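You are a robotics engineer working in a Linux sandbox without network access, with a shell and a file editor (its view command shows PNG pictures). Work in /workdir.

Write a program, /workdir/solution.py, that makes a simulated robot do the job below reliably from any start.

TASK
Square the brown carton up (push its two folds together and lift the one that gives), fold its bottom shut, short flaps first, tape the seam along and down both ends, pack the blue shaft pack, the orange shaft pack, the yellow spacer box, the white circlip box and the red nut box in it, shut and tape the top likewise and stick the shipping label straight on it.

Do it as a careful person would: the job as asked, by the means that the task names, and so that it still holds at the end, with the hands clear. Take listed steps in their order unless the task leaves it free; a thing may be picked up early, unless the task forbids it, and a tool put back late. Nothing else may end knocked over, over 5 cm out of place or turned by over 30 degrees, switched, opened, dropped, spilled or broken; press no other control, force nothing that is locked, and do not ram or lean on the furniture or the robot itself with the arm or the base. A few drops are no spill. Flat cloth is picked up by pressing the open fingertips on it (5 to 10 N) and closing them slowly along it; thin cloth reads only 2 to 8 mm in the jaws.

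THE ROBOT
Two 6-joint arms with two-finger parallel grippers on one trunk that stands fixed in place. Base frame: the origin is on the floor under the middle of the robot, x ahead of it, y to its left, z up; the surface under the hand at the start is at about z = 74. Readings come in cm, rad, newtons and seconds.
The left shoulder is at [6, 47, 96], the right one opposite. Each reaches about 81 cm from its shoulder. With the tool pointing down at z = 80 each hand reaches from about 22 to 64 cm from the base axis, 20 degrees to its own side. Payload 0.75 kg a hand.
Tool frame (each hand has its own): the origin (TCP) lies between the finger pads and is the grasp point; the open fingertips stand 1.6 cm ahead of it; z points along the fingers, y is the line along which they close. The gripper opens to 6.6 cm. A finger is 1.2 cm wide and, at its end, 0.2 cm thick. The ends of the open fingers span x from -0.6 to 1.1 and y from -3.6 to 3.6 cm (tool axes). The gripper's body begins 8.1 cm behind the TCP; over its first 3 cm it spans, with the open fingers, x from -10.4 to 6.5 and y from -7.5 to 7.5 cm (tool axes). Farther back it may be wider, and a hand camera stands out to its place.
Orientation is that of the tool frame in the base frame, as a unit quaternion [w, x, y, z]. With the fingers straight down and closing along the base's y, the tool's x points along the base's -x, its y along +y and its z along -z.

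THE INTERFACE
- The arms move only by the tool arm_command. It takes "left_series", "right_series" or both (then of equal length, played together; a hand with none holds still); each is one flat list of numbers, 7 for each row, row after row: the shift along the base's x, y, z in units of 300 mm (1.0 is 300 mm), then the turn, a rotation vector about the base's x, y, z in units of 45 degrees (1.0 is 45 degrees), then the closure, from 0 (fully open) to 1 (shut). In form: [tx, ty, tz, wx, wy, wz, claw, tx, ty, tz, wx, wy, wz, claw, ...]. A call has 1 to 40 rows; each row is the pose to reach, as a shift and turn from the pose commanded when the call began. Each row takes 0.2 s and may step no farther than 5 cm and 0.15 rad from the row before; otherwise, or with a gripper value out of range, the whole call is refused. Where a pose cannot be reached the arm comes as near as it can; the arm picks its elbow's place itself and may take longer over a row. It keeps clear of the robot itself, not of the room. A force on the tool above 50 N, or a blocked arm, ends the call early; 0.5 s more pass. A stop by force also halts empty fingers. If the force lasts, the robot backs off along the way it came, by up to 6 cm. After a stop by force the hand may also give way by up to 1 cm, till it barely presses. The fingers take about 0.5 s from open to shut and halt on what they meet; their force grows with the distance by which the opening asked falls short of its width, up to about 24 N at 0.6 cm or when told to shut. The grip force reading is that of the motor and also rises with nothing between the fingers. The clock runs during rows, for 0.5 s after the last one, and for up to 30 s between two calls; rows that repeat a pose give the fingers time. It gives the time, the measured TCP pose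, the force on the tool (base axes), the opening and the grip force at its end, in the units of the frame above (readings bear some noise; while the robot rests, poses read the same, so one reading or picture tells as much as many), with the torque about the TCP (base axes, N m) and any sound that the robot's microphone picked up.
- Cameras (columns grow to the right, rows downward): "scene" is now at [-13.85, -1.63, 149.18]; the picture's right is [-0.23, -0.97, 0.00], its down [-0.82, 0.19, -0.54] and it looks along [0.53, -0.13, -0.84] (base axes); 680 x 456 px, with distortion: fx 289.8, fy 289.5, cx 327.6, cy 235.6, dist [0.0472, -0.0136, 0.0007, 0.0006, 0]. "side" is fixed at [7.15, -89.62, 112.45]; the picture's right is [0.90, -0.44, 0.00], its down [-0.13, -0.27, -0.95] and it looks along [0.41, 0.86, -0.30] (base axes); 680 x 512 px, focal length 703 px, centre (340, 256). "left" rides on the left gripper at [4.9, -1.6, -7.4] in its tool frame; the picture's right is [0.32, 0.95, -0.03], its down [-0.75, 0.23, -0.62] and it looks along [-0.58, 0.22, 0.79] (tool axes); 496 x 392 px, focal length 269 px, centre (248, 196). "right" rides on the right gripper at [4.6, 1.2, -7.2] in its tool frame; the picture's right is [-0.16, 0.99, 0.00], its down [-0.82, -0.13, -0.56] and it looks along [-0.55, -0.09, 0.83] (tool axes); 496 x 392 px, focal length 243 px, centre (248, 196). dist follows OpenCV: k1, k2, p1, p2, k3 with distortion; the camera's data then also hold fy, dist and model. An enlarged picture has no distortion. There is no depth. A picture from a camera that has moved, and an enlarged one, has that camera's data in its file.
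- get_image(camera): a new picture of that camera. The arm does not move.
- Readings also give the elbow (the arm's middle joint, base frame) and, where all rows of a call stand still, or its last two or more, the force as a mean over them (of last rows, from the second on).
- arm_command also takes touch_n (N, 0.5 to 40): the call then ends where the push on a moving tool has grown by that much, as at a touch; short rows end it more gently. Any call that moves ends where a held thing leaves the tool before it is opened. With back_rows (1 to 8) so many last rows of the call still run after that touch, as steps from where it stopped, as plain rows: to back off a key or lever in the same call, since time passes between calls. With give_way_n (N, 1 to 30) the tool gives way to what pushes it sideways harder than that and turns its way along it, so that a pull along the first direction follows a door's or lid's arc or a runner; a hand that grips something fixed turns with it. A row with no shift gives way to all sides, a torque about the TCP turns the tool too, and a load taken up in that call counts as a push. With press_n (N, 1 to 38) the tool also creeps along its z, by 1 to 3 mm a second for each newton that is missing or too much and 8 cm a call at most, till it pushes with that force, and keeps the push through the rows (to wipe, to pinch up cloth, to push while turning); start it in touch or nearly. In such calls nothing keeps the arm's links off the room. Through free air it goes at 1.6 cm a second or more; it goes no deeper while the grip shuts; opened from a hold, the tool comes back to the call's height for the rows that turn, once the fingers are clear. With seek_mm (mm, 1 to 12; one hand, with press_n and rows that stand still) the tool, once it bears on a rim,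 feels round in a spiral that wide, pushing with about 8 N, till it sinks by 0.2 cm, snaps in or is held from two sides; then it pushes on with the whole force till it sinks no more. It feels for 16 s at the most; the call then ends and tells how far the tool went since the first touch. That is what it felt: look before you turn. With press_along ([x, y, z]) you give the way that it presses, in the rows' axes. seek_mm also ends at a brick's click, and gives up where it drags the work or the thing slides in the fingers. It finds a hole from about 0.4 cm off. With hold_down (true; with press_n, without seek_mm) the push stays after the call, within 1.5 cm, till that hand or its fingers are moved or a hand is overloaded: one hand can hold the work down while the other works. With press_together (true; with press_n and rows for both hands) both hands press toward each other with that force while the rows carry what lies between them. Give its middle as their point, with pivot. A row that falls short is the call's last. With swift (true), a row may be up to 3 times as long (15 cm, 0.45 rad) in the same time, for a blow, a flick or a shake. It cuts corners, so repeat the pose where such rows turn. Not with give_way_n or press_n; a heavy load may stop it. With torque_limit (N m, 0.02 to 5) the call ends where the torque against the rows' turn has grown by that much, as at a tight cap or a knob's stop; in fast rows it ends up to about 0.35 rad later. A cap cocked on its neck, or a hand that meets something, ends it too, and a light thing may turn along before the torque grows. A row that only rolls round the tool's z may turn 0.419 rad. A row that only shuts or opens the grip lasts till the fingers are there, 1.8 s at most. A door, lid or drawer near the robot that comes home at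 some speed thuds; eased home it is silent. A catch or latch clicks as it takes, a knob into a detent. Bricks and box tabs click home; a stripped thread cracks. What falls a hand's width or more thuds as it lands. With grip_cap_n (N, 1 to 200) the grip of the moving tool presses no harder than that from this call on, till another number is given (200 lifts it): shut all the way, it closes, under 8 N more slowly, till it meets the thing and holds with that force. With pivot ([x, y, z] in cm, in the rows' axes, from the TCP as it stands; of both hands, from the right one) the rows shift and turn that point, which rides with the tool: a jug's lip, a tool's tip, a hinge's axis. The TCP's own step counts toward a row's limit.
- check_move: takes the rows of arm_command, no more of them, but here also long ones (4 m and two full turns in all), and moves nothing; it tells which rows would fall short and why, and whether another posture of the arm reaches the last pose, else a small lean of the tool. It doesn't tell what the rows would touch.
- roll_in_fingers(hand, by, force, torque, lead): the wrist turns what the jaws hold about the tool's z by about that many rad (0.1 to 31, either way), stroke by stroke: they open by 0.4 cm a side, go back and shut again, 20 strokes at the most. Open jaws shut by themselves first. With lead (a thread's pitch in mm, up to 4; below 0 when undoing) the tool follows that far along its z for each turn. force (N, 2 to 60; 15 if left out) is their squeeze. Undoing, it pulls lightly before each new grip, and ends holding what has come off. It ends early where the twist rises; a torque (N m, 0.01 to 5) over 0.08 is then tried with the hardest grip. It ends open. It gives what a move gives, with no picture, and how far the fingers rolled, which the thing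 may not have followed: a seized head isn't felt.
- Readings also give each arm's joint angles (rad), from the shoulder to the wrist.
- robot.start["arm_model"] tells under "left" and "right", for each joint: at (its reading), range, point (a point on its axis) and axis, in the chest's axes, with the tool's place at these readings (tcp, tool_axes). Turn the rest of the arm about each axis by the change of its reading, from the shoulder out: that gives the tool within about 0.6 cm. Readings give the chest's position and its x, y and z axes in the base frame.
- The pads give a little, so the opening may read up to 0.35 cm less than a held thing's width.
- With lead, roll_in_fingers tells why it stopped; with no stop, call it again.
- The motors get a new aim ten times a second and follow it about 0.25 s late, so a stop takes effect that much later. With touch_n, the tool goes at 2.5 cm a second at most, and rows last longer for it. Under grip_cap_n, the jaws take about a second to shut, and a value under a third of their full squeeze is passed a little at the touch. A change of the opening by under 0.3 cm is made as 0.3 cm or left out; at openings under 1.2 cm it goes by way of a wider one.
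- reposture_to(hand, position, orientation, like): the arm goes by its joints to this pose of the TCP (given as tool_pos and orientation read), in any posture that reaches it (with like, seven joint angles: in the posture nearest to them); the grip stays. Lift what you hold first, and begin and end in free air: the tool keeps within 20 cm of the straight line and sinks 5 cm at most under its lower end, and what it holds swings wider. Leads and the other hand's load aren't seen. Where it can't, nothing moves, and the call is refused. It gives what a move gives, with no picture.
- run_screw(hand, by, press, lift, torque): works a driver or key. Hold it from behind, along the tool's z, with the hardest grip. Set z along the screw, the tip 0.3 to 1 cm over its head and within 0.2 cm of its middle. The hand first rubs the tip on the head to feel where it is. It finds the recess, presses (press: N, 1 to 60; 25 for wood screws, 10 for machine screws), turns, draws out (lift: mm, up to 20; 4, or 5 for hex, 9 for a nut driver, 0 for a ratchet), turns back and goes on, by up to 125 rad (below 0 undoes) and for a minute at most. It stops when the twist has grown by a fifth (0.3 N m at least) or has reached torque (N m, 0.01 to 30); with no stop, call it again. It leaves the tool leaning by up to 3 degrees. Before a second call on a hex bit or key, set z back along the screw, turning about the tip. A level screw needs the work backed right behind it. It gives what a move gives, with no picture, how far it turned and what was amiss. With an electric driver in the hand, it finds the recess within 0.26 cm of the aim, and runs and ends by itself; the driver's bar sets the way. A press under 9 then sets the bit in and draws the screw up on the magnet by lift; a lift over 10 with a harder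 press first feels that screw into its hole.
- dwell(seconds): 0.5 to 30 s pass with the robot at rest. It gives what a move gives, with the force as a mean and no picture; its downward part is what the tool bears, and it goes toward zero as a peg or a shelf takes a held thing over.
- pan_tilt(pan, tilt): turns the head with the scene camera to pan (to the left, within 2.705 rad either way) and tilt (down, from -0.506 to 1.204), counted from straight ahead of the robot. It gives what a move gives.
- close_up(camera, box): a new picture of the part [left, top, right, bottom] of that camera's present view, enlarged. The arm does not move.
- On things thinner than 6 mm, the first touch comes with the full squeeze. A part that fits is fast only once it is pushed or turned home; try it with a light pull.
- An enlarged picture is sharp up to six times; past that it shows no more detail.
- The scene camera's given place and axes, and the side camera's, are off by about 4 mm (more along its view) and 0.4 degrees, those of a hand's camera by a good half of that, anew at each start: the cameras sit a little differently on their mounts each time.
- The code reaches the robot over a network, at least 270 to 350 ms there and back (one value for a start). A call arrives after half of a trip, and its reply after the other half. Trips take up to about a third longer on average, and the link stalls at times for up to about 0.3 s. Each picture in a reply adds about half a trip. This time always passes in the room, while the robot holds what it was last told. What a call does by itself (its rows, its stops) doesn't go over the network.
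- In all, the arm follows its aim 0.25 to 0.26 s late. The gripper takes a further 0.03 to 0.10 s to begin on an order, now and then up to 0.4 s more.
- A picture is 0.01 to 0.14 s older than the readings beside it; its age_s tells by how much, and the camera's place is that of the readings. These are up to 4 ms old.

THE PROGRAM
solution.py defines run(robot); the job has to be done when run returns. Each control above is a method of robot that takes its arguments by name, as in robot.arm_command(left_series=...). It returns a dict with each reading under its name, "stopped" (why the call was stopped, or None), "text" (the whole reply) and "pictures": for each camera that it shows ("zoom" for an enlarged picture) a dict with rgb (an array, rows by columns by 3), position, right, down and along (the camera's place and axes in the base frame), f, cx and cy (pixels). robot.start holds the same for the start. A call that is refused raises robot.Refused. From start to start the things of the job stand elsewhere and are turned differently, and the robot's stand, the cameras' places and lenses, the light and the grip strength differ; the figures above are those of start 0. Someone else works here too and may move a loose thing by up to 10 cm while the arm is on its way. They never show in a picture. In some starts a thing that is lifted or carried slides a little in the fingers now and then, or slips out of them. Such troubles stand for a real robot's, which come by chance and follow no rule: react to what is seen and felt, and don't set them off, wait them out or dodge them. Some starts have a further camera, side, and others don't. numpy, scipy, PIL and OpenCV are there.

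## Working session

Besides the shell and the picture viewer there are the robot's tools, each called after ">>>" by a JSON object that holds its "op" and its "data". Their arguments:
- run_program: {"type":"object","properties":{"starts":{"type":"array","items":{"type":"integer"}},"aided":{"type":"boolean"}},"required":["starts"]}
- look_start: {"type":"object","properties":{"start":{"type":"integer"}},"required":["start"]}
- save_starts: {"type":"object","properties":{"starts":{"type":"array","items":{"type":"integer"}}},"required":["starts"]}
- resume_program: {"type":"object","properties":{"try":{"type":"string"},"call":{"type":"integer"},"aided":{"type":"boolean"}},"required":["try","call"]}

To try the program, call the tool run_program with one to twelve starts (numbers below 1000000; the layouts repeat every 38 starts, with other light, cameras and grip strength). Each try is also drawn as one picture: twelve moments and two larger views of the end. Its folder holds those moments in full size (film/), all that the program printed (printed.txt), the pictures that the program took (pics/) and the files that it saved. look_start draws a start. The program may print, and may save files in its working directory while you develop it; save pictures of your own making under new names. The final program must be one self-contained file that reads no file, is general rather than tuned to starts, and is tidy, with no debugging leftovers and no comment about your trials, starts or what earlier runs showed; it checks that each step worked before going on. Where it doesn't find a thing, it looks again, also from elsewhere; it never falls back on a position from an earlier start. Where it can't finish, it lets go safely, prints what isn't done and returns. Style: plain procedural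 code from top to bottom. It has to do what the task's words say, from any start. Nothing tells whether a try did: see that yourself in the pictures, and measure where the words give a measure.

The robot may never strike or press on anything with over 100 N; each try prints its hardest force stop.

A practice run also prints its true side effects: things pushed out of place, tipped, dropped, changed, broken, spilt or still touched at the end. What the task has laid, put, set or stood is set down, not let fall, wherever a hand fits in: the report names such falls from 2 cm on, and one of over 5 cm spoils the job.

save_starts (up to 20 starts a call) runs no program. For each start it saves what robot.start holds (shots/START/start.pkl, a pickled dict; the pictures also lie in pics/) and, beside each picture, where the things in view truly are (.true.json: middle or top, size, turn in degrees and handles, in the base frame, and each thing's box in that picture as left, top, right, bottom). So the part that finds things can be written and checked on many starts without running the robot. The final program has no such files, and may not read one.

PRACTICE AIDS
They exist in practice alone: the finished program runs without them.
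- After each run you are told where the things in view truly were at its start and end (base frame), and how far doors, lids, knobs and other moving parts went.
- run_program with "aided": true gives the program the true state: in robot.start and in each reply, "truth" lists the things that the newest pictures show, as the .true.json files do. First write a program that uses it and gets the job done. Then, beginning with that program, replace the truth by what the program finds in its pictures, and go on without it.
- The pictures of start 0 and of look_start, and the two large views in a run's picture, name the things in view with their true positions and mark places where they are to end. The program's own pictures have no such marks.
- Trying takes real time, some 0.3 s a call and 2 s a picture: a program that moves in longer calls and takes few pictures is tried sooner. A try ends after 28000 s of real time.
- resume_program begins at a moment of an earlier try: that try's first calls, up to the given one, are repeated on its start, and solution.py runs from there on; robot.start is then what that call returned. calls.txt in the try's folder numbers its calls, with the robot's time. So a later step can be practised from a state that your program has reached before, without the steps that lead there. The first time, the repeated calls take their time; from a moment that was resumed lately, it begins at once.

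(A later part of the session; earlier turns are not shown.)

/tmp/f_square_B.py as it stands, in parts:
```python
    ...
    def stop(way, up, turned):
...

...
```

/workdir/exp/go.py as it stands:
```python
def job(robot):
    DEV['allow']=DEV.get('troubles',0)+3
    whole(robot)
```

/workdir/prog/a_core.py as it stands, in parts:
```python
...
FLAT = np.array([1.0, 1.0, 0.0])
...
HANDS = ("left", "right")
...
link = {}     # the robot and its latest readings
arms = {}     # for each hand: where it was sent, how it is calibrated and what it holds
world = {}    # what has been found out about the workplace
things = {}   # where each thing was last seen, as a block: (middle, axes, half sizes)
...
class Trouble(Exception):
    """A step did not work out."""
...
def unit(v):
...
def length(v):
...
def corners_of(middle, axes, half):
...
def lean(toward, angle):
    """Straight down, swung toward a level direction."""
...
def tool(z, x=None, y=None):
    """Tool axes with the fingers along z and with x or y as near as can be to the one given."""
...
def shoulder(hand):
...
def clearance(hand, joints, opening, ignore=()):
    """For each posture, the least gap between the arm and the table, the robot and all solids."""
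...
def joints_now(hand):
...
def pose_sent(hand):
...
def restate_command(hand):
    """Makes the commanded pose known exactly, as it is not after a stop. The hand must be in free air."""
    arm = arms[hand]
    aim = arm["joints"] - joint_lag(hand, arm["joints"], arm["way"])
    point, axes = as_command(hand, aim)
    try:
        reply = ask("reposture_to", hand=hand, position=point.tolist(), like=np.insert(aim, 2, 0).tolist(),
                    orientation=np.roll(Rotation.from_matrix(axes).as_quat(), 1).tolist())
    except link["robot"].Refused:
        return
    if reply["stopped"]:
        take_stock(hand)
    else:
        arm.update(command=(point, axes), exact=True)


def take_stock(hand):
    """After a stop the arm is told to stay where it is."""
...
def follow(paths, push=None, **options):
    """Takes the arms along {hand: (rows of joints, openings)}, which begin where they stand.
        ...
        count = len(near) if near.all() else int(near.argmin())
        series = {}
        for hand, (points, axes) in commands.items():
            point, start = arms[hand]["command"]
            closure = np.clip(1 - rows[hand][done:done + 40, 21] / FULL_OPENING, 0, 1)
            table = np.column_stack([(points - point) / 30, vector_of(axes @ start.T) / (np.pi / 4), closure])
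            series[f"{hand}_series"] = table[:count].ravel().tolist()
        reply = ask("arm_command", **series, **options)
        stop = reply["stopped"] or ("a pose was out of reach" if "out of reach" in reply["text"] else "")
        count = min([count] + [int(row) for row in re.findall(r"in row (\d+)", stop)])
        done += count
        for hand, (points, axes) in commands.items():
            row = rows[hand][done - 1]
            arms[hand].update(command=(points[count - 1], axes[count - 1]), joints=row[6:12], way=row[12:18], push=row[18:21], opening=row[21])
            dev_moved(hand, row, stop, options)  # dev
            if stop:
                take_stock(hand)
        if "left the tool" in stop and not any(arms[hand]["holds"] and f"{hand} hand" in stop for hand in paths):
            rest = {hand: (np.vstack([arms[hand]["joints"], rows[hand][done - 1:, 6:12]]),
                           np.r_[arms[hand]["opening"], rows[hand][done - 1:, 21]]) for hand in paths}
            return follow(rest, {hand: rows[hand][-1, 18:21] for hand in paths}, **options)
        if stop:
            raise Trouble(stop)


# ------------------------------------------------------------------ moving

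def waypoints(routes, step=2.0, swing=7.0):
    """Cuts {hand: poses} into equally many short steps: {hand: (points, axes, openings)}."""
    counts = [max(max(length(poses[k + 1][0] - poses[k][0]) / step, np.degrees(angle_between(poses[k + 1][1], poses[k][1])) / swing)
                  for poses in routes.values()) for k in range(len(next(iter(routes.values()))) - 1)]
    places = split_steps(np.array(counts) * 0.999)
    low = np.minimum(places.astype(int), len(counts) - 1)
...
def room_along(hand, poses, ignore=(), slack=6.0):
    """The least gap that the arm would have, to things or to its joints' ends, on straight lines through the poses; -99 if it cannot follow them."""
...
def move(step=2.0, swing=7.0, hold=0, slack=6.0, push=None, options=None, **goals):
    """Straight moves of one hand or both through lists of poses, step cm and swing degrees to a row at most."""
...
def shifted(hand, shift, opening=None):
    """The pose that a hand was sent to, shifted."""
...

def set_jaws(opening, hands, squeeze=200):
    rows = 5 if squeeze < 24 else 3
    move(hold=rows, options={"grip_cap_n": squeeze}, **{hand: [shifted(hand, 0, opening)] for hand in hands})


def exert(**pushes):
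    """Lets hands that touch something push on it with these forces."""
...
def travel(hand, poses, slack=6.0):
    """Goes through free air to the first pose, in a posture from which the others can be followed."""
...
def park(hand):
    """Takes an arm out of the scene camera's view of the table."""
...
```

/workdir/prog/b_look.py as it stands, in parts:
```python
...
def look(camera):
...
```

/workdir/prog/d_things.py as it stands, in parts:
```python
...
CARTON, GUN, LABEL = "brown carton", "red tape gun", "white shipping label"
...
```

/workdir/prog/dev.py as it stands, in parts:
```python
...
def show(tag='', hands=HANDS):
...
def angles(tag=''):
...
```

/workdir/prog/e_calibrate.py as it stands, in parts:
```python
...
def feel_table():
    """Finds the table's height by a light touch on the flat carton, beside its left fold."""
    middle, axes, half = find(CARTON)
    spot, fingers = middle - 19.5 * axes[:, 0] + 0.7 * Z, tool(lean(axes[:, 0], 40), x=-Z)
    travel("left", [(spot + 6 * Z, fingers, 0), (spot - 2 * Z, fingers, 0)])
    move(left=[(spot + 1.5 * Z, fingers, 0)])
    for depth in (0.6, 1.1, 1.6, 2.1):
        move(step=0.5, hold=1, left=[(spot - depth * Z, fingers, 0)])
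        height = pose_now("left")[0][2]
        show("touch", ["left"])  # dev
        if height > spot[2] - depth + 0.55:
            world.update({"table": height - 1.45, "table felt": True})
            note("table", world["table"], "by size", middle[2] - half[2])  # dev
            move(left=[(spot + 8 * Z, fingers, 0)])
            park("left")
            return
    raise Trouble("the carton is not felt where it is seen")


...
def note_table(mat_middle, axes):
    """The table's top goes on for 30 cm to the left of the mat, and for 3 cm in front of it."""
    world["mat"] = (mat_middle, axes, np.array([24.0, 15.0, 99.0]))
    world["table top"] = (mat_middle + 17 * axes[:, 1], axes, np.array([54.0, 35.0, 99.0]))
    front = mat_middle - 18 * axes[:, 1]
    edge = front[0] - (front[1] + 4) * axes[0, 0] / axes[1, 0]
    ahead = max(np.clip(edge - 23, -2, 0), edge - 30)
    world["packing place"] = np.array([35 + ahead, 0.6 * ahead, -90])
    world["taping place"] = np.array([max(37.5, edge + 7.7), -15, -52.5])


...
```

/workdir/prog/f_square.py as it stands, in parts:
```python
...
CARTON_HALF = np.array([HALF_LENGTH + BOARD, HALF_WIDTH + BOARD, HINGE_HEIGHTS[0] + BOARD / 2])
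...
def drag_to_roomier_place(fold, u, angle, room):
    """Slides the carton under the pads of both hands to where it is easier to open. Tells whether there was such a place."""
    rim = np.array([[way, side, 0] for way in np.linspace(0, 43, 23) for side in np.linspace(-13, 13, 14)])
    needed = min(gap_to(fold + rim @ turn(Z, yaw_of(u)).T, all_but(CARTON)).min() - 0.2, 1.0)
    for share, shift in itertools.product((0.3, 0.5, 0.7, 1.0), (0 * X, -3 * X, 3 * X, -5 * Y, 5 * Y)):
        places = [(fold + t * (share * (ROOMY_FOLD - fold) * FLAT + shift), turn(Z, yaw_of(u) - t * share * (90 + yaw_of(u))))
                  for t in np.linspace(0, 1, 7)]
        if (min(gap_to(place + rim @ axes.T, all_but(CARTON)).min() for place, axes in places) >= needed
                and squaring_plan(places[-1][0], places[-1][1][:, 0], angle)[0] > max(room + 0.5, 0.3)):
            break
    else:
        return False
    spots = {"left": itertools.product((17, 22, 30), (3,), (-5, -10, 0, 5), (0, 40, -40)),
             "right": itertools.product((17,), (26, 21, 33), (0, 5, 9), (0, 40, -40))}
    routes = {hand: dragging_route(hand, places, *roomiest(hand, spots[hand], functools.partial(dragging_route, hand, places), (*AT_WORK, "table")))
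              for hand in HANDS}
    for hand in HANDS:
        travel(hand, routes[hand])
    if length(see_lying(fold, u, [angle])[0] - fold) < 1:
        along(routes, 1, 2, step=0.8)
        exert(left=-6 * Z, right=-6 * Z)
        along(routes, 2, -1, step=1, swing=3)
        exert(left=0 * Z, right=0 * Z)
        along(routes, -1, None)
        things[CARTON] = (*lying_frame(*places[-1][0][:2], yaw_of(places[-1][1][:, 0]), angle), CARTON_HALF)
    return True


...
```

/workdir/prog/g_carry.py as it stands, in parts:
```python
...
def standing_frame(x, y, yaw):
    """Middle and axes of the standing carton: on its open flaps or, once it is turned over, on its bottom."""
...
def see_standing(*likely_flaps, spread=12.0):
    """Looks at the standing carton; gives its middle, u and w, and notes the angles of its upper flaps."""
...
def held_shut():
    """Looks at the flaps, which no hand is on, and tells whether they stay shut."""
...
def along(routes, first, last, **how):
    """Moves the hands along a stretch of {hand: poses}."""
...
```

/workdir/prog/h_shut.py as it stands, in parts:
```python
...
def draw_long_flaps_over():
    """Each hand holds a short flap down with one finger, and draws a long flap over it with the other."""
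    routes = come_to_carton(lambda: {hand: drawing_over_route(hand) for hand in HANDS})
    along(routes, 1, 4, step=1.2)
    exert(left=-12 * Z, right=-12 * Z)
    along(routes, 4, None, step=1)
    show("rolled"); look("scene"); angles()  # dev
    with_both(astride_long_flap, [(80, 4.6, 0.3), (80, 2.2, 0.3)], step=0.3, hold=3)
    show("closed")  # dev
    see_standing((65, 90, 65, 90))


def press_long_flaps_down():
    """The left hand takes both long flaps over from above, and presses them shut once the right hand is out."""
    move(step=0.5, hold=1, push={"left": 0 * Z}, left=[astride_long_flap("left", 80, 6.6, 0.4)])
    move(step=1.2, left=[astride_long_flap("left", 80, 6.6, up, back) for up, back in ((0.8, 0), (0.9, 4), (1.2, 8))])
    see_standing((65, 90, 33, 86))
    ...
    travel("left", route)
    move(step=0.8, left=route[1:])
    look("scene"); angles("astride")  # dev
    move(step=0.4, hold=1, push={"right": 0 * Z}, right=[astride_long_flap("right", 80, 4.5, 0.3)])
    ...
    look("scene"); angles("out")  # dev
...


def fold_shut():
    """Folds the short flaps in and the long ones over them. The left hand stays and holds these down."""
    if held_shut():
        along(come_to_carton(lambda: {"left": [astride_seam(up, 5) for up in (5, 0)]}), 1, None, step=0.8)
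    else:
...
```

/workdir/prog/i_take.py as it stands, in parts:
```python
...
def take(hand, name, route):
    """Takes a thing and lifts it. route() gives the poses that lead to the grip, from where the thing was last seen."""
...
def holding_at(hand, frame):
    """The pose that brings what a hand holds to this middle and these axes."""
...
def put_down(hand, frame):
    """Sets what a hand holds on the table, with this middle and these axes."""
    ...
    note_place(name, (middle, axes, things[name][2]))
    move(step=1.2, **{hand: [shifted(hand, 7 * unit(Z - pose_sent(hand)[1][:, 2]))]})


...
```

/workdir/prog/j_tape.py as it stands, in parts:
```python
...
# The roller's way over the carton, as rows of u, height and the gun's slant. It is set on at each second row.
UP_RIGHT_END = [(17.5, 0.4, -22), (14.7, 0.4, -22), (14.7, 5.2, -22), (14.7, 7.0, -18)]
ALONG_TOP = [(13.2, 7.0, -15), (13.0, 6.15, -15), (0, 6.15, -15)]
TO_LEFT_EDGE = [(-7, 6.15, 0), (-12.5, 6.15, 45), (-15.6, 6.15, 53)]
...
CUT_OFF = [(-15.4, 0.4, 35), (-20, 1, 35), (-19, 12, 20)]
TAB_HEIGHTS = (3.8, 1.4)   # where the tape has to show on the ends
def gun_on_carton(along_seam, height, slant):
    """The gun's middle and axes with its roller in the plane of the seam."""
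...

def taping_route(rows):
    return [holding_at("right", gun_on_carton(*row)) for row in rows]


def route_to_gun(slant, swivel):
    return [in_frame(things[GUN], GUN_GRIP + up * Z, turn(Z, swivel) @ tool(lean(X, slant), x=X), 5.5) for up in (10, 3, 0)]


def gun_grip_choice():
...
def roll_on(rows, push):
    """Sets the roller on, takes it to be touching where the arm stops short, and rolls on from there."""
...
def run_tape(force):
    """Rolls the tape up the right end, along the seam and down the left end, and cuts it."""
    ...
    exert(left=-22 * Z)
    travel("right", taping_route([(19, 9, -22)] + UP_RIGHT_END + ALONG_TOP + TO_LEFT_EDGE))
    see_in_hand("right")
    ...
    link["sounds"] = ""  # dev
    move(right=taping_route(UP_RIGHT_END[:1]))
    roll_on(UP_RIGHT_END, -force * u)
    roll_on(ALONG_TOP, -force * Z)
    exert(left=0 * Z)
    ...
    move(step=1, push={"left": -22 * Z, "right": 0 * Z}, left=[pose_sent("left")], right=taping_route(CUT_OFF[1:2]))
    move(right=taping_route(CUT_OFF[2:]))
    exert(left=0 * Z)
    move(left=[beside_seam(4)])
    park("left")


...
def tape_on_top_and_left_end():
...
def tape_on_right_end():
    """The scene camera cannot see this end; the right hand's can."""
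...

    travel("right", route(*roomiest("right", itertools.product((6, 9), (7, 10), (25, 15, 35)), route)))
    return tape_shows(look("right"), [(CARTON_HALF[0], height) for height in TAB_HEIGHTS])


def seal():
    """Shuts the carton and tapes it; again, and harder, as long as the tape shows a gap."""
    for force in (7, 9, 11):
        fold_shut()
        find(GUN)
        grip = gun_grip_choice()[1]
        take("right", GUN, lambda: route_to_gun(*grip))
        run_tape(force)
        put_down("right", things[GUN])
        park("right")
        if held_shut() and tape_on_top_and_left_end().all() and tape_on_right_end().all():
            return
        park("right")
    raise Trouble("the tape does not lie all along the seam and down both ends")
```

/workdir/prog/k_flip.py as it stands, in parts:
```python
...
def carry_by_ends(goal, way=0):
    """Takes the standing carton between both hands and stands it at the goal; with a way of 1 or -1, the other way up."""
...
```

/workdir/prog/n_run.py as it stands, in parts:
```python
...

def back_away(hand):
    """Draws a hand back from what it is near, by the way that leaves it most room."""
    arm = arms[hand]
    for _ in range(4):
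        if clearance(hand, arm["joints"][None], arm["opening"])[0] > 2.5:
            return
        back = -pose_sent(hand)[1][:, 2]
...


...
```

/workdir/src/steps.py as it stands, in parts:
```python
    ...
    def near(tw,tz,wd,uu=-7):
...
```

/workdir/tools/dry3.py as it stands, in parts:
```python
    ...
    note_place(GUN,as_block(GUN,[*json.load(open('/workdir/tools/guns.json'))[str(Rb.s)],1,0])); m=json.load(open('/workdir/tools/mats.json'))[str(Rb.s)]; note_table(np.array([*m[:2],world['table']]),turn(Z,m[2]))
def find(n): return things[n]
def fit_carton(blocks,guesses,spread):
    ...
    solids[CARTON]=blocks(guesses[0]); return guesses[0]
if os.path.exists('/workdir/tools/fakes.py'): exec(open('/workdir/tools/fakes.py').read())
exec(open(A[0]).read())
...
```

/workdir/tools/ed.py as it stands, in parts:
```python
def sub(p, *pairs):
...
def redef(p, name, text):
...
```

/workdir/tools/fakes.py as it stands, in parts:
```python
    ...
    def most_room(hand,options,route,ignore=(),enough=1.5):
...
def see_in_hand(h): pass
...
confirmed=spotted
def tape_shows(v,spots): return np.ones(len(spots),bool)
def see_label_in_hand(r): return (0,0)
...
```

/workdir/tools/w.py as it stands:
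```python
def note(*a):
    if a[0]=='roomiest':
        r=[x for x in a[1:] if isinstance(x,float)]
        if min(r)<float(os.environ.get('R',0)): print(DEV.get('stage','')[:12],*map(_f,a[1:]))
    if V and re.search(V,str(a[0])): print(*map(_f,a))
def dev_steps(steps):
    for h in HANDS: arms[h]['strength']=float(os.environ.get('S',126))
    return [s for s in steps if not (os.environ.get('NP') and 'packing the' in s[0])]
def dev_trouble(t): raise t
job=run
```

```bash
cd /workdir; cat tools/ed.py; cat > /tmp/e.py <<'E'
exec(open('/workdir/tools/ed.py').read())
sub('a','''        if "left the tool" in stop and not any(arms[hand]["holds"] and f"{hand} hand" in stop for hand in paths):
            rest = {hand: (np.vstack([arms[hand]["joints"], rows[hand][done - 1:, 6:12]]),
                           np.r_[arms[hand]["opening"], rows[hand][done - 1:, 21]]) for hand in paths}
            return follow(rest, {hand: rows[hand][-1, 18:21] for hand in paths}, **options)
        if stop:
            raise Trouble(stop)
''','''        if stop:
            return go_on_after(stop, {hand: rows[hand][done - 1:] for hand in paths}, options)


def go_on_after(stop, rows, options):
    """Takes up the remaining rows after a harmless stop: a flap has left the fingers, or the wrist hangs in its stretched posture."""
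    if "from this posture" in stop:
        for hand in (hand for hand in rows if f"{hand} hand" in stop):
            arms[hand].update(joints=rows[hand][0, 6:12], way=rows[hand][0, 12:18])
            if abs(joints_now(hand)[4]) > 0.15 or not restate_command(hand):
                raise Trouble(stop)
    elif "left the tool" not in stop or any(arms[hand]["holds"] and f"{hand} hand" in stop for hand in rows):
        raise Trouble(stop)
    rows = {hand: rest[min(1, len(rest) - 1):] for hand, rest in rows.items()}
    follow({hand: (np.vstack([arms[hand]["joints"], rest[:, 6:12]]), np.r_[arms[hand]["opening"], rest[:, 21]]) for hand, rest in rows.items()},
           {hand: rest[-1, 18:21] for hand, rest in rows.items()}, **options)
''',
'''stop = reply["stopped"] or ("a pose was out of reach" if "out of reach" in reply["text"] else "")''',
'''stop = reply["stopped"] or " ".join(re.findall(r"\\w+ hand out of reach.*", reply["text"]))''',
'''    """Makes the commanded pose known exactly, as it is not after a stop. The hand must be in free air."""''',
'''    """Makes the commanded pose known exactly, as it is not after a stop, and tells whether that worked."""''',
'''    except link["robot"].Refused:
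        return
    if reply["stopped"]:
        take_stock(hand)
    else:
        arm.update(command=(point, axes), exact=True)
''','''    except link["robot"].Refused:
        return False
    arm.update(command=(point, axes), exact=True)
    if reply["stopped"]:
        take_stock(hand)
    return arm["exact"]
''',
'''def set_jaws(''','''def withdraw(hand, far):
    """Moves a hand up and out, by the way that leaves it most room."""
    back = -pose_sent(hand)[1][:, 2]
    ways = [unit(way) for way in (back + Z, Z, back + 0.2 * Z, Z + 0.5 * X, Z + unit(shoulder(hand) - pose_sent(hand)[0]))]
    way = max(ways, key=lambda way: sum(min(room_along(hand, [shifted(hand, gone * way)]), gone / 2) for gone in np.linspace(1, far, 4)))
    move(step=1, **{hand: [shifted(hand, far * way)]})


def set_jaws(''')
redef('n','back_away','''def back_away(hand):
    """Draws a hand back from what it is near."""
    for _ in range(4):
        if clearance(hand, arms[hand]["joints"][None], arms[hand]["opening"])[0] < 2.5:
            withdraw(hand, 5)
''')
sub('i','''    move(step=1.2, **{hand: [shifted(hand, 7 * unit(Z - pose_sent(hand)[1][:, 2]))]})''','''    withdraw(hand, 7)''')
sub('e','-15, -52.5','-17, -52.5','''    spot, fingers = middle - 19.5 * axes[:, 0] + 0.7 * Z, tool(lean(axes[:, 0], 40), x=-Z)
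''','''    spot = middle - 19.5 * axes[:, 0] + 0.7 * Z
    fingers = tool(lean((spot - shoulder("left")) * FLAT, 40), x=-Z)
''')
sub('h','''    exert(left=-12 * Z, right=-12 * Z)
    along(routes, 4, None, step=1)
    show("rolled"); look("scene"); angles()  # dev
''','''    exert(left=-6 * Z, right=-6 * Z)
    along(routes, 4, None, step=1)
    show("rolled"); look("scene"); angles()  # dev
    for force in (0, 12):
        exert(left=-force * Z, right=-force * Z)
        show("eased")  # dev
''','''    look("scene"); angles("astride")  # dev''','''    look("scene"); angles("astride"); show("astride", ["left"])  # dev''',
'''    see_standing((65, 90, 65, 90))
''','''    see_standing((65, 90, 65, 90))
''')
sub('j','''UP_RIGHT_END = [(17.5, 0.4, -22), (14.7, 0.4, -22), (14.7, 5.2, -22), (14.7, 7.0, -18)]
ALONG_TOP = [(13.2, 7.0, -15), (13.0, 6.15, -15), (0, 6.15, -15)]''','''UP_RIGHT_END = [(17.5, 1.0, -55), (14.7, 0.8, -55), (14.7, 5.4, -58)]
OVER_EDGE = [(16, 6.5, -55), (15, 7.6, -40)]
ALONG_TOP = [(13.2, 7.4, -15), (13.0, 6.15, -15), (0, 6.15, -15)]''',
'''    travel("right", taping_route([(19, 9, -22)] + UP_RIGHT_END + ALONG_TOP + TO_LEFT_EDGE))''',
'''    travel("right", taping_route([(19, 9, -22)] + ALONG_TOP + TO_LEFT_EDGE[:1]))''',
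'''    move(right=taping_route(UP_RIGHT_END[:1]))
    roll_on(UP_RIGHT_END, -force * u)
''','''    move(right=taping_route(UP_RIGHT_END)[:1])
    roll_on(UP_RIGHT_END, -force * u)
    move(step=0.8, push={"left": -22 * Z, "right": 0 * Z}, left=[pose_sent("left")], right=taping_route(OVER_EDGE))
''',
'''    move(right=taping_route(CUT_OFF[2:]))
''','''    move(right=taping_route(CUT_OFF[2:]))
    see_in_hand("right")
''',
'''    return tape_shows(look("right"), [(CARTON_HALF[0], height) for height in TAB_HEIGHTS])
''','''    view = look("right")
    park("right")
    return tape_shows(view, [(CARTON_HALF[0], height) for height in TAB_HEIGHTS])
''')
redef('j','taping_route','''def taping_route(rows):
    """The right hand's poses for rows of the roller's way; with less slant where the arm would not reach."""
    def route(way, height, slant):
        return [holding_at("right", gun_on_carton(way, height, slant))]

    return [route(*most_room("right", [(way, height, share * slant) for share in np.linspace(1, 0.6, 11)], route, (*solids, *HANDS, "table"), 0.7)[1])[0]
            for way, height, slant in rows]
''')
redef('j','seal','''def seal():
    """Shuts the carton and tapes it; again as long as the tape shows a gap."""
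    forces = [7, 8.5]
    while not (held_shut() and tape_on_top_and_left_end().all() and tape_on_right_end().all()):
        if not forces:
            raise Trouble("the tape does not lie all along the seam and down both ends")
        if length(corners_of(*things[CARTON]) - corners_of(*standing_frame(*world["taping place"]), CARTON_HALF)).max() > 2.5:
            carry_by_ends(world["taping place"])
        fold_shut()
        find(GUN)
        take("right", GUN, functools.partial(route_to_gun, *gun_grip_choice()[1]))
        as_taken = arms["right"]["grip"]
        run_tape(forces.pop(0))
        arms["right"]["grip"] = as_taken
        put_down("right", things[GUN])
        park("right")
''')
sub('h','''    if held_shut():
        along(come''','''    if world["upper flaps"][2] > 72:
        along(come''')
E
python3 /tmp/e.py; cat prog/l_pack.py
```

```text
def sub(p, *pairs):
    import glob
    p=glob.glob('/workdir/prog/'+p+'_*.py')[0] if len(p)==1 else p; s=open(p).read()
    for a,b in zip(pairs[::2],pairs[1::2]):
        assert s.count(a)==1,(p,a,s.count(a)); s=s.replace(a,b)
    open(p,'w').write(s)
def redef(p, name, text):
    import glob,re
    p=glob.glob('/workdir/prog/'+p+'_*.py')[0]; s=open(p).read()
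    m=re.search(r'^def '+name+r'\(.*?(?=\n\n\n|\n?\Z)',s,re.S|re.M); assert m,name
    s=s[:m.start()]+text.strip('\n')+s[m.end():] if text else s[:m.start()].rstrip('\n')+s[m.end():]
    open(p,'w').write(s)
# ------------------------------------------------------------------ packing

FLOOR = BOARD / 2 - HINGE_HEIGHTS[1]
# Where things go in the carton, as u, w and the height that they rest on: the packs side by side, the boxes in a row on them.
PACK_SLOTS = [(0, across, FLOOR) for across in (2.5, -2.5)]
BOX_SLOTS = [(way, 0, FLOOR + 2.8) for way in (8.7, -8.7, 0)]
SPREAD = (-15, -15, -15, -15)
BOX_CORNER = np.array([28.0, 32.0])   # boxes that are in the way go as near to here as they can
# Ways to take a pack or box, the easiest first: from which end, and how far the hand leans along it and across it.
MOVING_GRIPS = sorted(itertools.product((0, 180), range(-32, 57, 8), (0, 7, -7, 13, -13, 20, -20, 26, -26)),
                      key=lambda grip: abs(grip[1]) + 3 * abs(grip[2]))
LIFTING_GRIPS = [grip for grip in MOVING_GRIPS if grip[1] <= 32 and abs(grip[2]) <= 13]
DRAWING_GRIPS = sorted(itertools.product((0, 180), range(-12, 49, 12), (0, 9, -9, 18, -18, 25, -25, 31, -31)),
                       key=lambda grip: abs(grip[1] - 13) + 3 * abs(grip[2]))


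def inside_flap(hand, outward, angle, up=0.0):
    """A pose with the fingertips on the inside of a flap that leans out by this angle."""
    c, s = cos_sin(angle)
    return on_carton(outward * (CARTON_HALF - 0.9 + 6 * s) + (4.9 + 6 * c + up) * Z, tool(lean(-X, 35), x=X), 0, hand)


def splay_flaps():
    """Bends the upper flaps outward, opposite ones at once, to give a hand room between them."""
    see_standing()
    rows = [(X, -30, 5)] + [(outward, angle) for outward in (X, -Y) for angle in (-25, 0, 20, 36, 37, 36, 10, -25)] + [(-Y, -25, 5)]
    routes = come_to_carton(lambda: {hand: [inside_flap(hand, *row) for row in rows] for hand in HANDS})
    along(routes, 1, None, step=0.9)
    for hand in HANDS:
        park(hand)
    see_standing(SPREAD, OPEN)
    if max(world["upper flaps"][::2]) > -4:
        raise Trouble("the flaps do not stay apart")


@functools.cache
def leaning_fingers(end, slant, sideways):
    return turn(Z, end) @ turn(X, sideways) @ tool(lean(X, slant), x=-X)


def around(block, end, slant, sideways, back=0.0, offset=0.0, play=1.8):
    """A pose with a finger on each side of a pack or box. The hand leans by slant along it and by sideways across it."""
    half = block[2]
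    opening = min(2 * half[1] + play, FULL_OPENING)
    fingers = leaning_fingers(end, slant, sideways)
    lowest = 0.55 + (opening / 2 - 0.6) * abs(cos_sin(sideways)[1]) + 0.6 * abs(cos_sin(slant)[1])
    depth = 0.4 + min(half[2] - lowest, 0.8)
    return in_frame(block, [offset, 0, 0.4] - (depth / fingers[2, 2] + back) * fingers[:, 2], fingers, opening)


def route_around(block, grip, offset=0.0):
    return [around(block, *grip, back, offset, play) for back, play in ((10, 1.8), (3.5, 1.8), (0, 1.8), (0, 0.8))]


def likely_grips(hand, name, block, grips, offset, weight):
    """Those of the grips that a hand has the reach, the strength and the room for."""
    fingers = block[1] @ np.array([leaning_fingers(*grip) for grip in grips])
    tips = block[0] + offset * block[1][:, 0] + 0.4 * Z - fingers[:, :, 2] / fingers[:, 2:, 2] / 2
    joints = postures_for(hand, tips, fingers)
    fit = (joint_margin(joints).max(1) > 0.08) & (strength_to_spare(hand, tips, fingers, weight) > 0.3)
    if fit.any():
        fit[fit] = clearance(hand, joints[fit, 0], 2 * block[2][1] + 1, (name, "table", *HANDS)) > 0
    return list(itertools.compress(grips, fit))


def room_to_grip(hand, name, block, grip):
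    """How much room a hand has to take a pack or box that lies like this block."""
    return room_along(hand, route_around(block, grip) + [around((block[0] + 5 * Z, *block[1:]), *grip)], (name, "table", *HANDS))


def route_into(hand, name, slot, slant, pitch, carried_at, opening):
    """Poses that lower a thing, whose middle is at carried_at in the tool's axes, into a slot. The hand leans to the carton's middle."""
    inward, half = SIDE[hand] * X, things[name][2]
    fingers = turn(X, 4.6 * slot[1]) @ tool(lean(inward, slant), x=-inward)
    return [on_carton(slot + (half[2] + 0.3 + 0.1 * abs(slot[1]) + up) * Z - fingers @ carried_at, fingers, opening)
            for up in (15 - slot[2] + half[0] * abs(cos_sin(pitch)[1]), 2, 0)]


def packing_plan(name, block, slots, reserve=0.0):
    """The best hand, grip, slot and slant in the carton for a thing that lies like this block, or None."""
    @functools.cache
    def room_at_table(hand, grip):
        return room_to_grip(hand, name, block, grip)

    @functools.cache
    def room_in_carton(hand, slot, slant, pitch):
        return room_along(hand, route_into(hand, name, slot, slant, pitch, -0.8 * Z, 2 * block[2][1] + 1), ("table", *HANDS))

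    def awkwardness(hand, grip, slot, slant):
        roll = 4.6 * slot[1] * SIDE[hand] - grip[2]
        return abs(grip[1]) + 3 * abs(grip[2]) + abs(roll) + 5 * abs(slant - grip[1]) + 40 * slots.index(slot) * (name in BOXES)

    plans = sorted(((hand, grip, slot, grip[1] + pitch) for hand in HANDS
                    for grip in likely_grips(hand, name, block, LIFTING_GRIPS, 0, WEIGHTS[name] + 0.4 * reserve)
                    for slot in slots for pitch in (0, -8, 8, -16)), key=lambda plan: awkwardness(*plan))
    for least in (1.0, 0.2 + 0.7 * reserve):
        for hand, grip, slot, slant in plans:
            if room_at_table(hand, grip) > least and room_in_carton(hand, slot, slant, slant - grip[1]) > least / 2 - 0.2:
                return hand, grip, slot, slant
    return None


def drawn(block, offset, swing, pull, lift=0.0):
    """Where a pack that is held at an offset from its middle lies, when it is swung round its other end, pulled and lifted."""
    (middle, axes, half), end = block, np.sign(offset)
    turned = axes @ turn(Z, swing) @ turn(Y, -end * np.degrees(lift / (2 * half[0])))
    return middle + end * ((half[0] + pull) * turned[:, 0] - half[0] * axes[:, 0]), turned, half


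def stages_of(name, draws):
    """How a pack lies before and after each stroke (swing, pull) of the draws (hand, offset, strokes)."""
    stages = [things[name]]
    for _, offset, strokes in draws:
        for stroke in strokes:
            stages.append(drawn(stages[-1], offset, *stroke))
    return stages


def drawing_route(name, draw, grip):
    """Poses that take a pack near one end, draw it over the table and leave it."""
    offset, stages = draw[1], stages_of(name, [draw])
    return (route_around(stages[0], grip, offset) + [around(drawn(block, offset, 0, 0, 1.3), *grip, 0, offset, 0.8) for block in stages]
            + [around(stages[-1], *grip, back, offset, 0.8) for back in (0, 0.3, 6)])


def outline_of(block):
    middle, axes, half = block
    return middle + np.array([[x, y, 0] for x in np.linspace(-1, 1, 2 + int(half[0])) for y in (-1, 0, 1)]) * half @ axes.T


def gap_to_others(name, block):
    return gap_to(outline_of(block), all_but(name)).min()


def trips(before, after, offset):
    """Whether the end of a pack that lies on the table would be pushed against the mat's edge."""
    gaps = [gap_to(middle - np.sign(offset) * half[0] * axes[:, 0], [world["mat"]]) for middle, axes, half in (before, after)]
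    return gaps[0] > -2 and gaps[1] < min(gaps[0], 2)


def drawing_plan(name, slots):
    """Searches for draws that bring a pack to where it can be lifted. Gives them and the grip for the first, or None."""
    first_gap, first_grips, queue, seen = gap_to_others(name, things[name]) - 0.4, {}, [], set()

    def offer(effort, block, grips, draws):
        way_to_go = min(length((block[0] - shoulder(hand)) * FLAT) for hand in HANDS)
        heapq.heappush(queue, (effort + way_to_go, draws, effort, block, grips))

    def offer_new_draws(effort, block, draws):
        for hand, share in itertools.product(HANDS, (0.88, -0.88, 0.6, -0.6) if name in PACKS else (0.6, -0.6)):
            offer(effort + 18 - 12 * abs(share), block, DRAWING_GRIPS, draws + [(hand, share * block[2][0], ())])

    @functools.cache
    def best_grip(draw):
        return most_room(draw[0], first_grips[draw], lambda *grip: drawing_route(name, draw, grip), (name, "table", *HANDS), 0.3)

    offer_new_draws(0, things[name], [])
    while queue and len(seen) < 6000:
        _, draws, effort, block, grips = heapq.heappop(queue)
        hand, offset, strokes = draws[-1]
        state = (hand, offset, not strokes, *np.round(block[0] / 2), round(yaw_of(block[1][:, 0]) / 8))
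        if state in seen or gap_to_others(name, block) < min(1.6 if draws[1:] else 0.8, first_gap):
            continue
        if draws[1:] and best_grip(draws[0])[0] < -0.4:
            continue
        seen.add(state)
        grips = likely_grips(hand, name, block, grips, offset, 0)
        if not grips:
            continue
        first_grips.setdefault(draws[0], grips)
        for swing, pull in ((8, 0), (-8, 0), (0, 3), (0, -3)):
            after = drawn(block, offset, swing, pull)
            if pull >= 0 or not trips(block, after, offset):
                offer(effort + 1 + 2 * (pull < 0), after, grips, draws[:-1] + [(hand, offset, (*strokes, (swing, pull)))])
        if strokes:
            offer_new_draws(effort + abs(grips[0][2]) / 6, block, draws)
            if packing_plan(name, block, slots, 1.0) and best_grip(draws[0])[0] > -0.4:
                note("search", len(seen), len(draws))  # dev
                return draws, best_grip(draws[0])[1]
    note("search", len(seen), "failed")  # dev
    return None


def cleared_drawing_plan(name, slots):
    """Moves the boxes off the way that a thing is best drawn along, and gives the plan for drawing it."""
    boxes = {box: solids.pop(box) for box in BOXES if box in solids}
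    plan = drawing_plan(name, slots)
    solids.update(boxes)
    for margin in (3, 9) if plan else ():
        clear_boxes([(middle, axes, half + margin) for middle, axes, half in stages_of(name, plan[0])], 1)
        if among_boxes := drawing_plan(name, slots):
            return among_boxes
    raise Trouble(f"the {name} is out of reach")


def draw_nearer(name, slots):
    """A pack is too heavy to lift at arm's length, so it is first drawn nearer by one end."""
    draws, grip = cleared_drawing_plan(name, slots)
    hand = draws[0][0]
    note("draw", name, hand, draws[0][1], "".join({8: "L", -8: "R", 3: "p", -3: "X"}[sum(s)] for s in draws[0][2]), grip)  # dev
    park(OTHER[hand])
    travel(hand, drawing_route(name, draws[0], grip))
    check_unmoved(hand, name)
    route = drawing_route(name, draws[0], grip)
    move(step=0.9, hold=1, **{hand: route[1:4]})
    set_jaws(0, [hand], SQUEEZES[name])
    show("end grip", [hand])  # dev
    move(step=0.4, hold=1, push={hand: WEIGHTS[name] / 2 * Z}, **{hand: [(*route[4][:2], 0)]})
    move(step=0.8, swing=3, **{hand: [(*pose[:2], 0) for pose in route[5:-3]]})
    show("drawn", [hand])  # dev
    move(step=0.4, push={hand: 0 * Z}, **{hand: [(*route[-3][:2], 0)]})
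    move(hold=3, **{hand: [(*route[-2][:2], 5.5)]})
    move(**{hand: [(*route[-1][:2], 5.5)]})
    note_place(name, stages_of(name, draws[:1])[-1])
    note("expected", things[name][0], yaw_of(things[name][1][:, 0]))  # dev
    if not confirmed(name, look(hand)):
        park(hand)
        find(name)


def moving_plan(name, suits):
    """The hand, grip and block with which a box gets to a free spot that suits(block), near to the left arm, or None."""
    def with_fingers(block):
        return (*block[:2], block[2] + 1.6 * Y)

    middle, _, half = things[name]
    others = [with_fingers(things[box]) for box in BOXES if box != name and box in solids]
    spots = np.array(sorted(itertools.product(range(22, 60), range(-10, 51), [middle[2]]), key=lambda spot: length(spot[:2] - BOX_CORNER)))
    spots = spots[(gap_to(spots, [world["table top"]]) < -3.2) & (gap_to(spots, all_but(name)) > 4.5)]
    for least, hand in itertools.product((0.5, -1), HANDS):
        grips = {(*grip[:2], 0): grip for grip in MOVING_GRIPS[::-1] if room_to_grip(hand, name, things[name], grip) > least}
        for spot, yaw in itertools.product(spots if grips else (), (90, -90, 60, -120, 120, -60, 0, 180)):
            goal = (spot, turn(Z, yaw), half)
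            if gap_to(outline_of(goal), others).min() > 1 and gap_to_others(name, with_fingers(goal)) > 1 and suits(goal):
                for squared in likely_grips(hand, name, goal, [grip for grip in MOVING_GRIPS if grip in grips], 0, 0):
                    if room_to_grip(hand, name, goal, squared) > 0.7:
                        return hand, grips[squared], goal
    return None


def move_aside(name, hand, grip, goal):
    note("aside", name, hand, grip, things[name][0], goal[0], yaw_of(goal[1][:, 0]))  # dev
    take(hand, name, lambda: route_around(things[name], grip))
    put_down(hand, goal)
    park(hand)


def well_placed(name, zones, margin, block):
    """Whether a box would be out of the zones, and could be taken while the carton stands open at the packing place."""
    if gap_to(outline_of(block), zones).min() < margin:
        return False
    x, y, yaw = world["packing place"]
    present, solids[CARTON] = solids[CARTON], carton_blocks([x, y, world["table"] + CARTON_HALF[2]], turn(Z, yaw), SPREAD, SHUT)
    within_reach = any(room_to_grip("left", name, block, grip) > 0.8 for grip in likely_grips("left", name, block, MOVING_GRIPS, 0, 0))
    solids[CARTON] = present
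    return within_reach


def clear_boxes(zones, rounds):
    """Moves the boxes out of the zones. From the second round on, all are moved closer together to make room."""
    boxes = sorted((name for name in BOXES if name in solids), key=lambda name: length(things[name][0][:2] - BOX_CORNER))
    for k, name in enumerate(boxes * rounds):
        misplaced = [box for box in boxes if not well_placed(box, zones, 0, things[box])]
        if name in misplaced or (misplaced and k >= len(boxes)):
            plan = moving_plan(name, functools.partial(well_placed, name, zones, 0.7))
            if plan and (name in misplaced or length(plan[2][0] - things[name][0]) > 1.2):
                move_aside(name, *plan)


def make_room():
    """Moves the boxes away from where the carton is going to be handled."""
    for name in BOXES:
        find(name)
    middle, axes, half = find(CARTON)
    needed = [(middle - 24 * axes[:, 0], axes, np.array([4.0, 3.0, 9.0])), (middle - 22 * axes[:, 0], axes, np.array([3.5, 13.5, 9.0])),
              (*standing_frame(*world["packing place"]), CARTON_HALF + [2, 2, 20])]
    clear_boxes(needed, 3)
    if any(gap_to(outline_of(things[name]), needed).min() < -1 for name in BOXES):
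        raise Trouble("a box is in the carton's way")


def pack(name):
    """Puts a pack or box into one of the free slots."""
    slots = [slot for slot in (PACK_SLOTS if name in PACKS else BOX_SLOTS) if slot not in world["packed"].values()]
    see_standing()
    find(name)
    for _ in range(7):
        plan = packing_plan(name, things[name], slots)
        if plan:
            break
        if name in BOXES and (detour := moving_plan(name, lambda block: packing_plan(name, block, slots))):
            move_aside(name, *detour)
        else:
            draw_nearer(name, slots)
    if not plan:
        raise Trouble(f"no hand can bring the {name} to the carton")
    hand, grip, slot, slant = plan
    note("plan", name, plan)  # dev
    park(OTHER[hand])
    take(hand, name, lambda: route_around(things[name], grip))

    def route():
        return route_into(hand, name, slot, slant, slant - grip[1], arms[hand]["weight point"], 0)

    travel(hand, route())
    see_in_hand(hand)
    see_standing()
    above, nearly, down = route()
    move(step=1, hold=1, **{hand: [above, nearly]})
    move(step=0.4, hold=1, **{hand: [down]})
    show("down", [hand]); dev_inside(hand)  # dev
    if pose_now(hand)[0][2] > down[0][2] + 1.4 or not gripped(hand, name):
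        raise Trouble(f"the {name} does not get down into the carton")
    release(hand, min(2 * things[name][2][1] + 1.2, FULL_OPENING))
    world["packed"][name] = slot
    move(step=1.2, **{hand: [shifted(hand, above[0] - down[0])]})
    dev_inside(hand)  # dev
    park(hand)
```

```bash
cd /workdir; cat > /tmp/e.py <<'E'
exec(open('/workdir/tools/ed.py').read())
sub('j','''[(19, 9, -22)] + ALONG_TOP + TO_LEFT_EDGE[:1]''','''[(19, 9, -22)] + UP_RIGHT_END + ALONG_TOP + TO_LEFT_EDGE''','''taping_route(UP_RIGHT_END)[:1]''','''taping_route(UP_RIGHT_END[:1])''')
sub('/workdir/tools/dry3.py','''def find(n)''','''    try: feel_table()
    except Trouble as e:
        if 'not felt' not in str(e): raise
        move(left=[shifted('left',10*Z)]); park('left')
def find(n)''')
sub('/workdir/tools/fakes.py','''def tape_shows(v,spots): return np.ones(len(spots),bool)''','''def tape_shows(v,spots): return np.ones(len(spots),bool)''')
E
python3 /tmp/e.py; cat tools/dryall.sh; NP=1 T=60 tools/dryall.sh tools/w.py; grep -v ' ok ' /tmp/all.txt | cut -c1-200; python3 tools/build.py exp/go.py 088_start7 220
```

```text
#!/bin/bash
# dryall.sh exp.py [starts]: two processes; output sorted in /tmp/all.txt
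cd /workdir; E=$1; shift; S=${@:-$(seq 0 37)}; export OMP_NUM_THREADS=1 OPENBLAS_NUM_THREADS=1; rm -f /tmp/dry_*.txt
echo $S | tr ' ' '\n' | xargs -P2 -I{} sh -c "timeout ${T:-200} python3 -u tools/dry3.py $E {} > /tmp/dry_{}.txt 2>&1"
for s in $S; do echo "[$s] $(sed 's/ shaft pack//; s/ spacer box\| circlip box\| nut box//; s/.run:[0-9]*., //g; s/.dev_trouble:[0-9]*., //; s/^ *//' /tmp/dry_$s.txt | tr '\n' ';')"; done > /tmp/all.txt
[19] 19 TROUBLE the left arm does not reach ['survey:33', 'feel_table:125', 'travel:543'];
[20] 20 TROUBLE the right arm does not reach ['seal:131', 'put_down:104', 'travel:543'];
[36] 36 TROUBLE a box is in the carton's way ['make_room:279'];
```

>>> {"op": "resume_program", "data": {"try": "088_start7", "call": 220, "aided": true}}

```text
start 7: the program ran to its end; ended at 898 s after 197 calls; force stops 0; side effects: ct carton back bottom is still touched; ct carton front bottom is still touched; picture: runs/089_start7/film.png
truly, at the start (base frame, cm): brown carton middle [42.6, -2.1, 75.2], turned -80.0 degrees; blue shaft pack middle [63.1, 11.5, 76.3], turned -101.0 degrees; brown carton inside top [38.2, -2.8, 83.4], turned -80.0 degrees; orange shaft pack middle [60.9, -18.2, 76.3], turned -83.0 degrees; yellow spacer box middle [34.7, 27.1, 76.8], turned -33.0 degrees; white circlip box middle [43.4, 21.6, 76.8], turned 72.0 degrees; red nut box middle [38.6, 35.6, 76.8], turned -74.0 degrees; shipping label middle [55.6, 32.4, 82.4], turned -58.0 degrees; brown carton front bottom flap middle [33.6, -3.6, 75.2], turned to 0.0 degrees (shut 90.0, open 0.0); brown carton left bottom flap middle [33.1, 1.9, 75.9], turned to 0.0 degrees (shut 90.0, open 0.0); label feeder middle [57.8, 33.7, 78.6], turned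 -58.0 degrees; brown carton back bottom flap middle [36.3, -19.4, 76.2], turned to 0.0 degrees (shut 90.0, open 0.0); brown carton left wall middle [41.7, 3.4, 75.9], turned to 2.0 degrees (shut 90.0, open 0.0); brown carton back wall middle [45.3, -17.8, 76.2], turned to 178.0 degrees (shut 90.0, open 0.0); brown carton right bottom flap middle [37.7, -24.7, 75.5], turned to -0.0 degrees (shut 90.0, open 0.0); brown carton right wall middle [46.3, -23.3, 75.5], turned to 2.0 degrees (shut 90.0, open 0.0)
truly, at the end (base frame, cm): brown carton middle [30.5, -20.2, 88.2], turned -53.0 degrees; blue shaft pack middle [63.1, 11.5, 76.3], turned -101.0 degrees; brown carton inside top [37.0, -15.2, 92.7], turned -53.0 degrees; orange shaft pack middle [61.2, -18.1, 76.3], turned -82.0 degrees; yellow spacer box middle [34.7, 27.1, 76.8], turned -33.0 degrees; white circlip box middle [43.4, 21.6, 76.8], turned 72.0 degrees; red nut box middle [38.6, 35.6, 76.8], turned -74.0 degrees; shipping label middle [55.6, 32.4, 82.4], turned -58.0 degrees; brown carton left bottom flap middle [31.2, -7.5, 92.9], turned to 89.7 degrees (shut 90.0, open 0.0); brown carton left wall middle [28.7, -4.3, 88.2], turned to 90.1 degrees (shut 90.0, open 0.0); red tape gun middle [45.2, -45.9, 77.8], turned -25.0 degrees; brown carton back bottom flap middle [40.2, -12.7, 93.3], turned to 89.9 degrees (shut 90.0, open 0.0); brown carton front bottom flap middle [33.7, -17.7, 93.3], turned to 90.0 degrees (shut 90.0, open 0.0); brown carton left top flap middle [28.7, -4.3, 79.5], turned to -0.0 degrees (shut 90.0, open 0.0); brown carton back wall middle [43.5, -10.3, 88.2], turned to 89.9 degrees (shut 90.0, open 0.0); brown carton right wall middle [45.2, -26.1, 88.2], turned to 90.1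 degrees (shut 90.0, open 0.0)
truly, parts that move: brown carton front bottom flap turns from 90 (shut) to 0 (open) degrees: 0 at the start, 0 to 90.3 on the way, 90 at the end; brown carton left bottom flap turns from 90 (shut) to 0 (open) degrees: 0 at the start, -14.9 to 106 on the way, 89.7 at the end; brown carton back bottom flap turns from 90 (shut) to 0 (open) degrees: 0 at the start, 0 to 90.3 on the way, 89.9 at the end; brown carton left wall turns from 90 (shut) to 0 (open) degrees: 2 at the start, 2 to 98.9 on the way, 90.1 at the end; brown carton back wall turns from 90 (shut) to 0 (open) degrees: 178 at the start, 45 to 178 on the way, 89.9 at the end; brown carton right bottom flap turns from 90 (shut) to 0 (open) degrees: -0 at the start, -10.5 to 109.8 on the way, 89.7 at the end; brown carton right wall turns from 90 (shut) to 0 (open) degrees: 2 at the start, 2 to 135 on the way, 90.1 at the end; brown carton front top flap turns from 90 (shut) to 0 (open) degrees: 0 at the start, 0 to 1.8 on the way, 1.1 at the end
Trouble in shutting and taping its bottom: the red tape gun was moved.
Trouble in shutting and taping its bottom: the red tape gun was moved.
Trouble in shutting and taping its bottom: the red tape gun was moved.
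```

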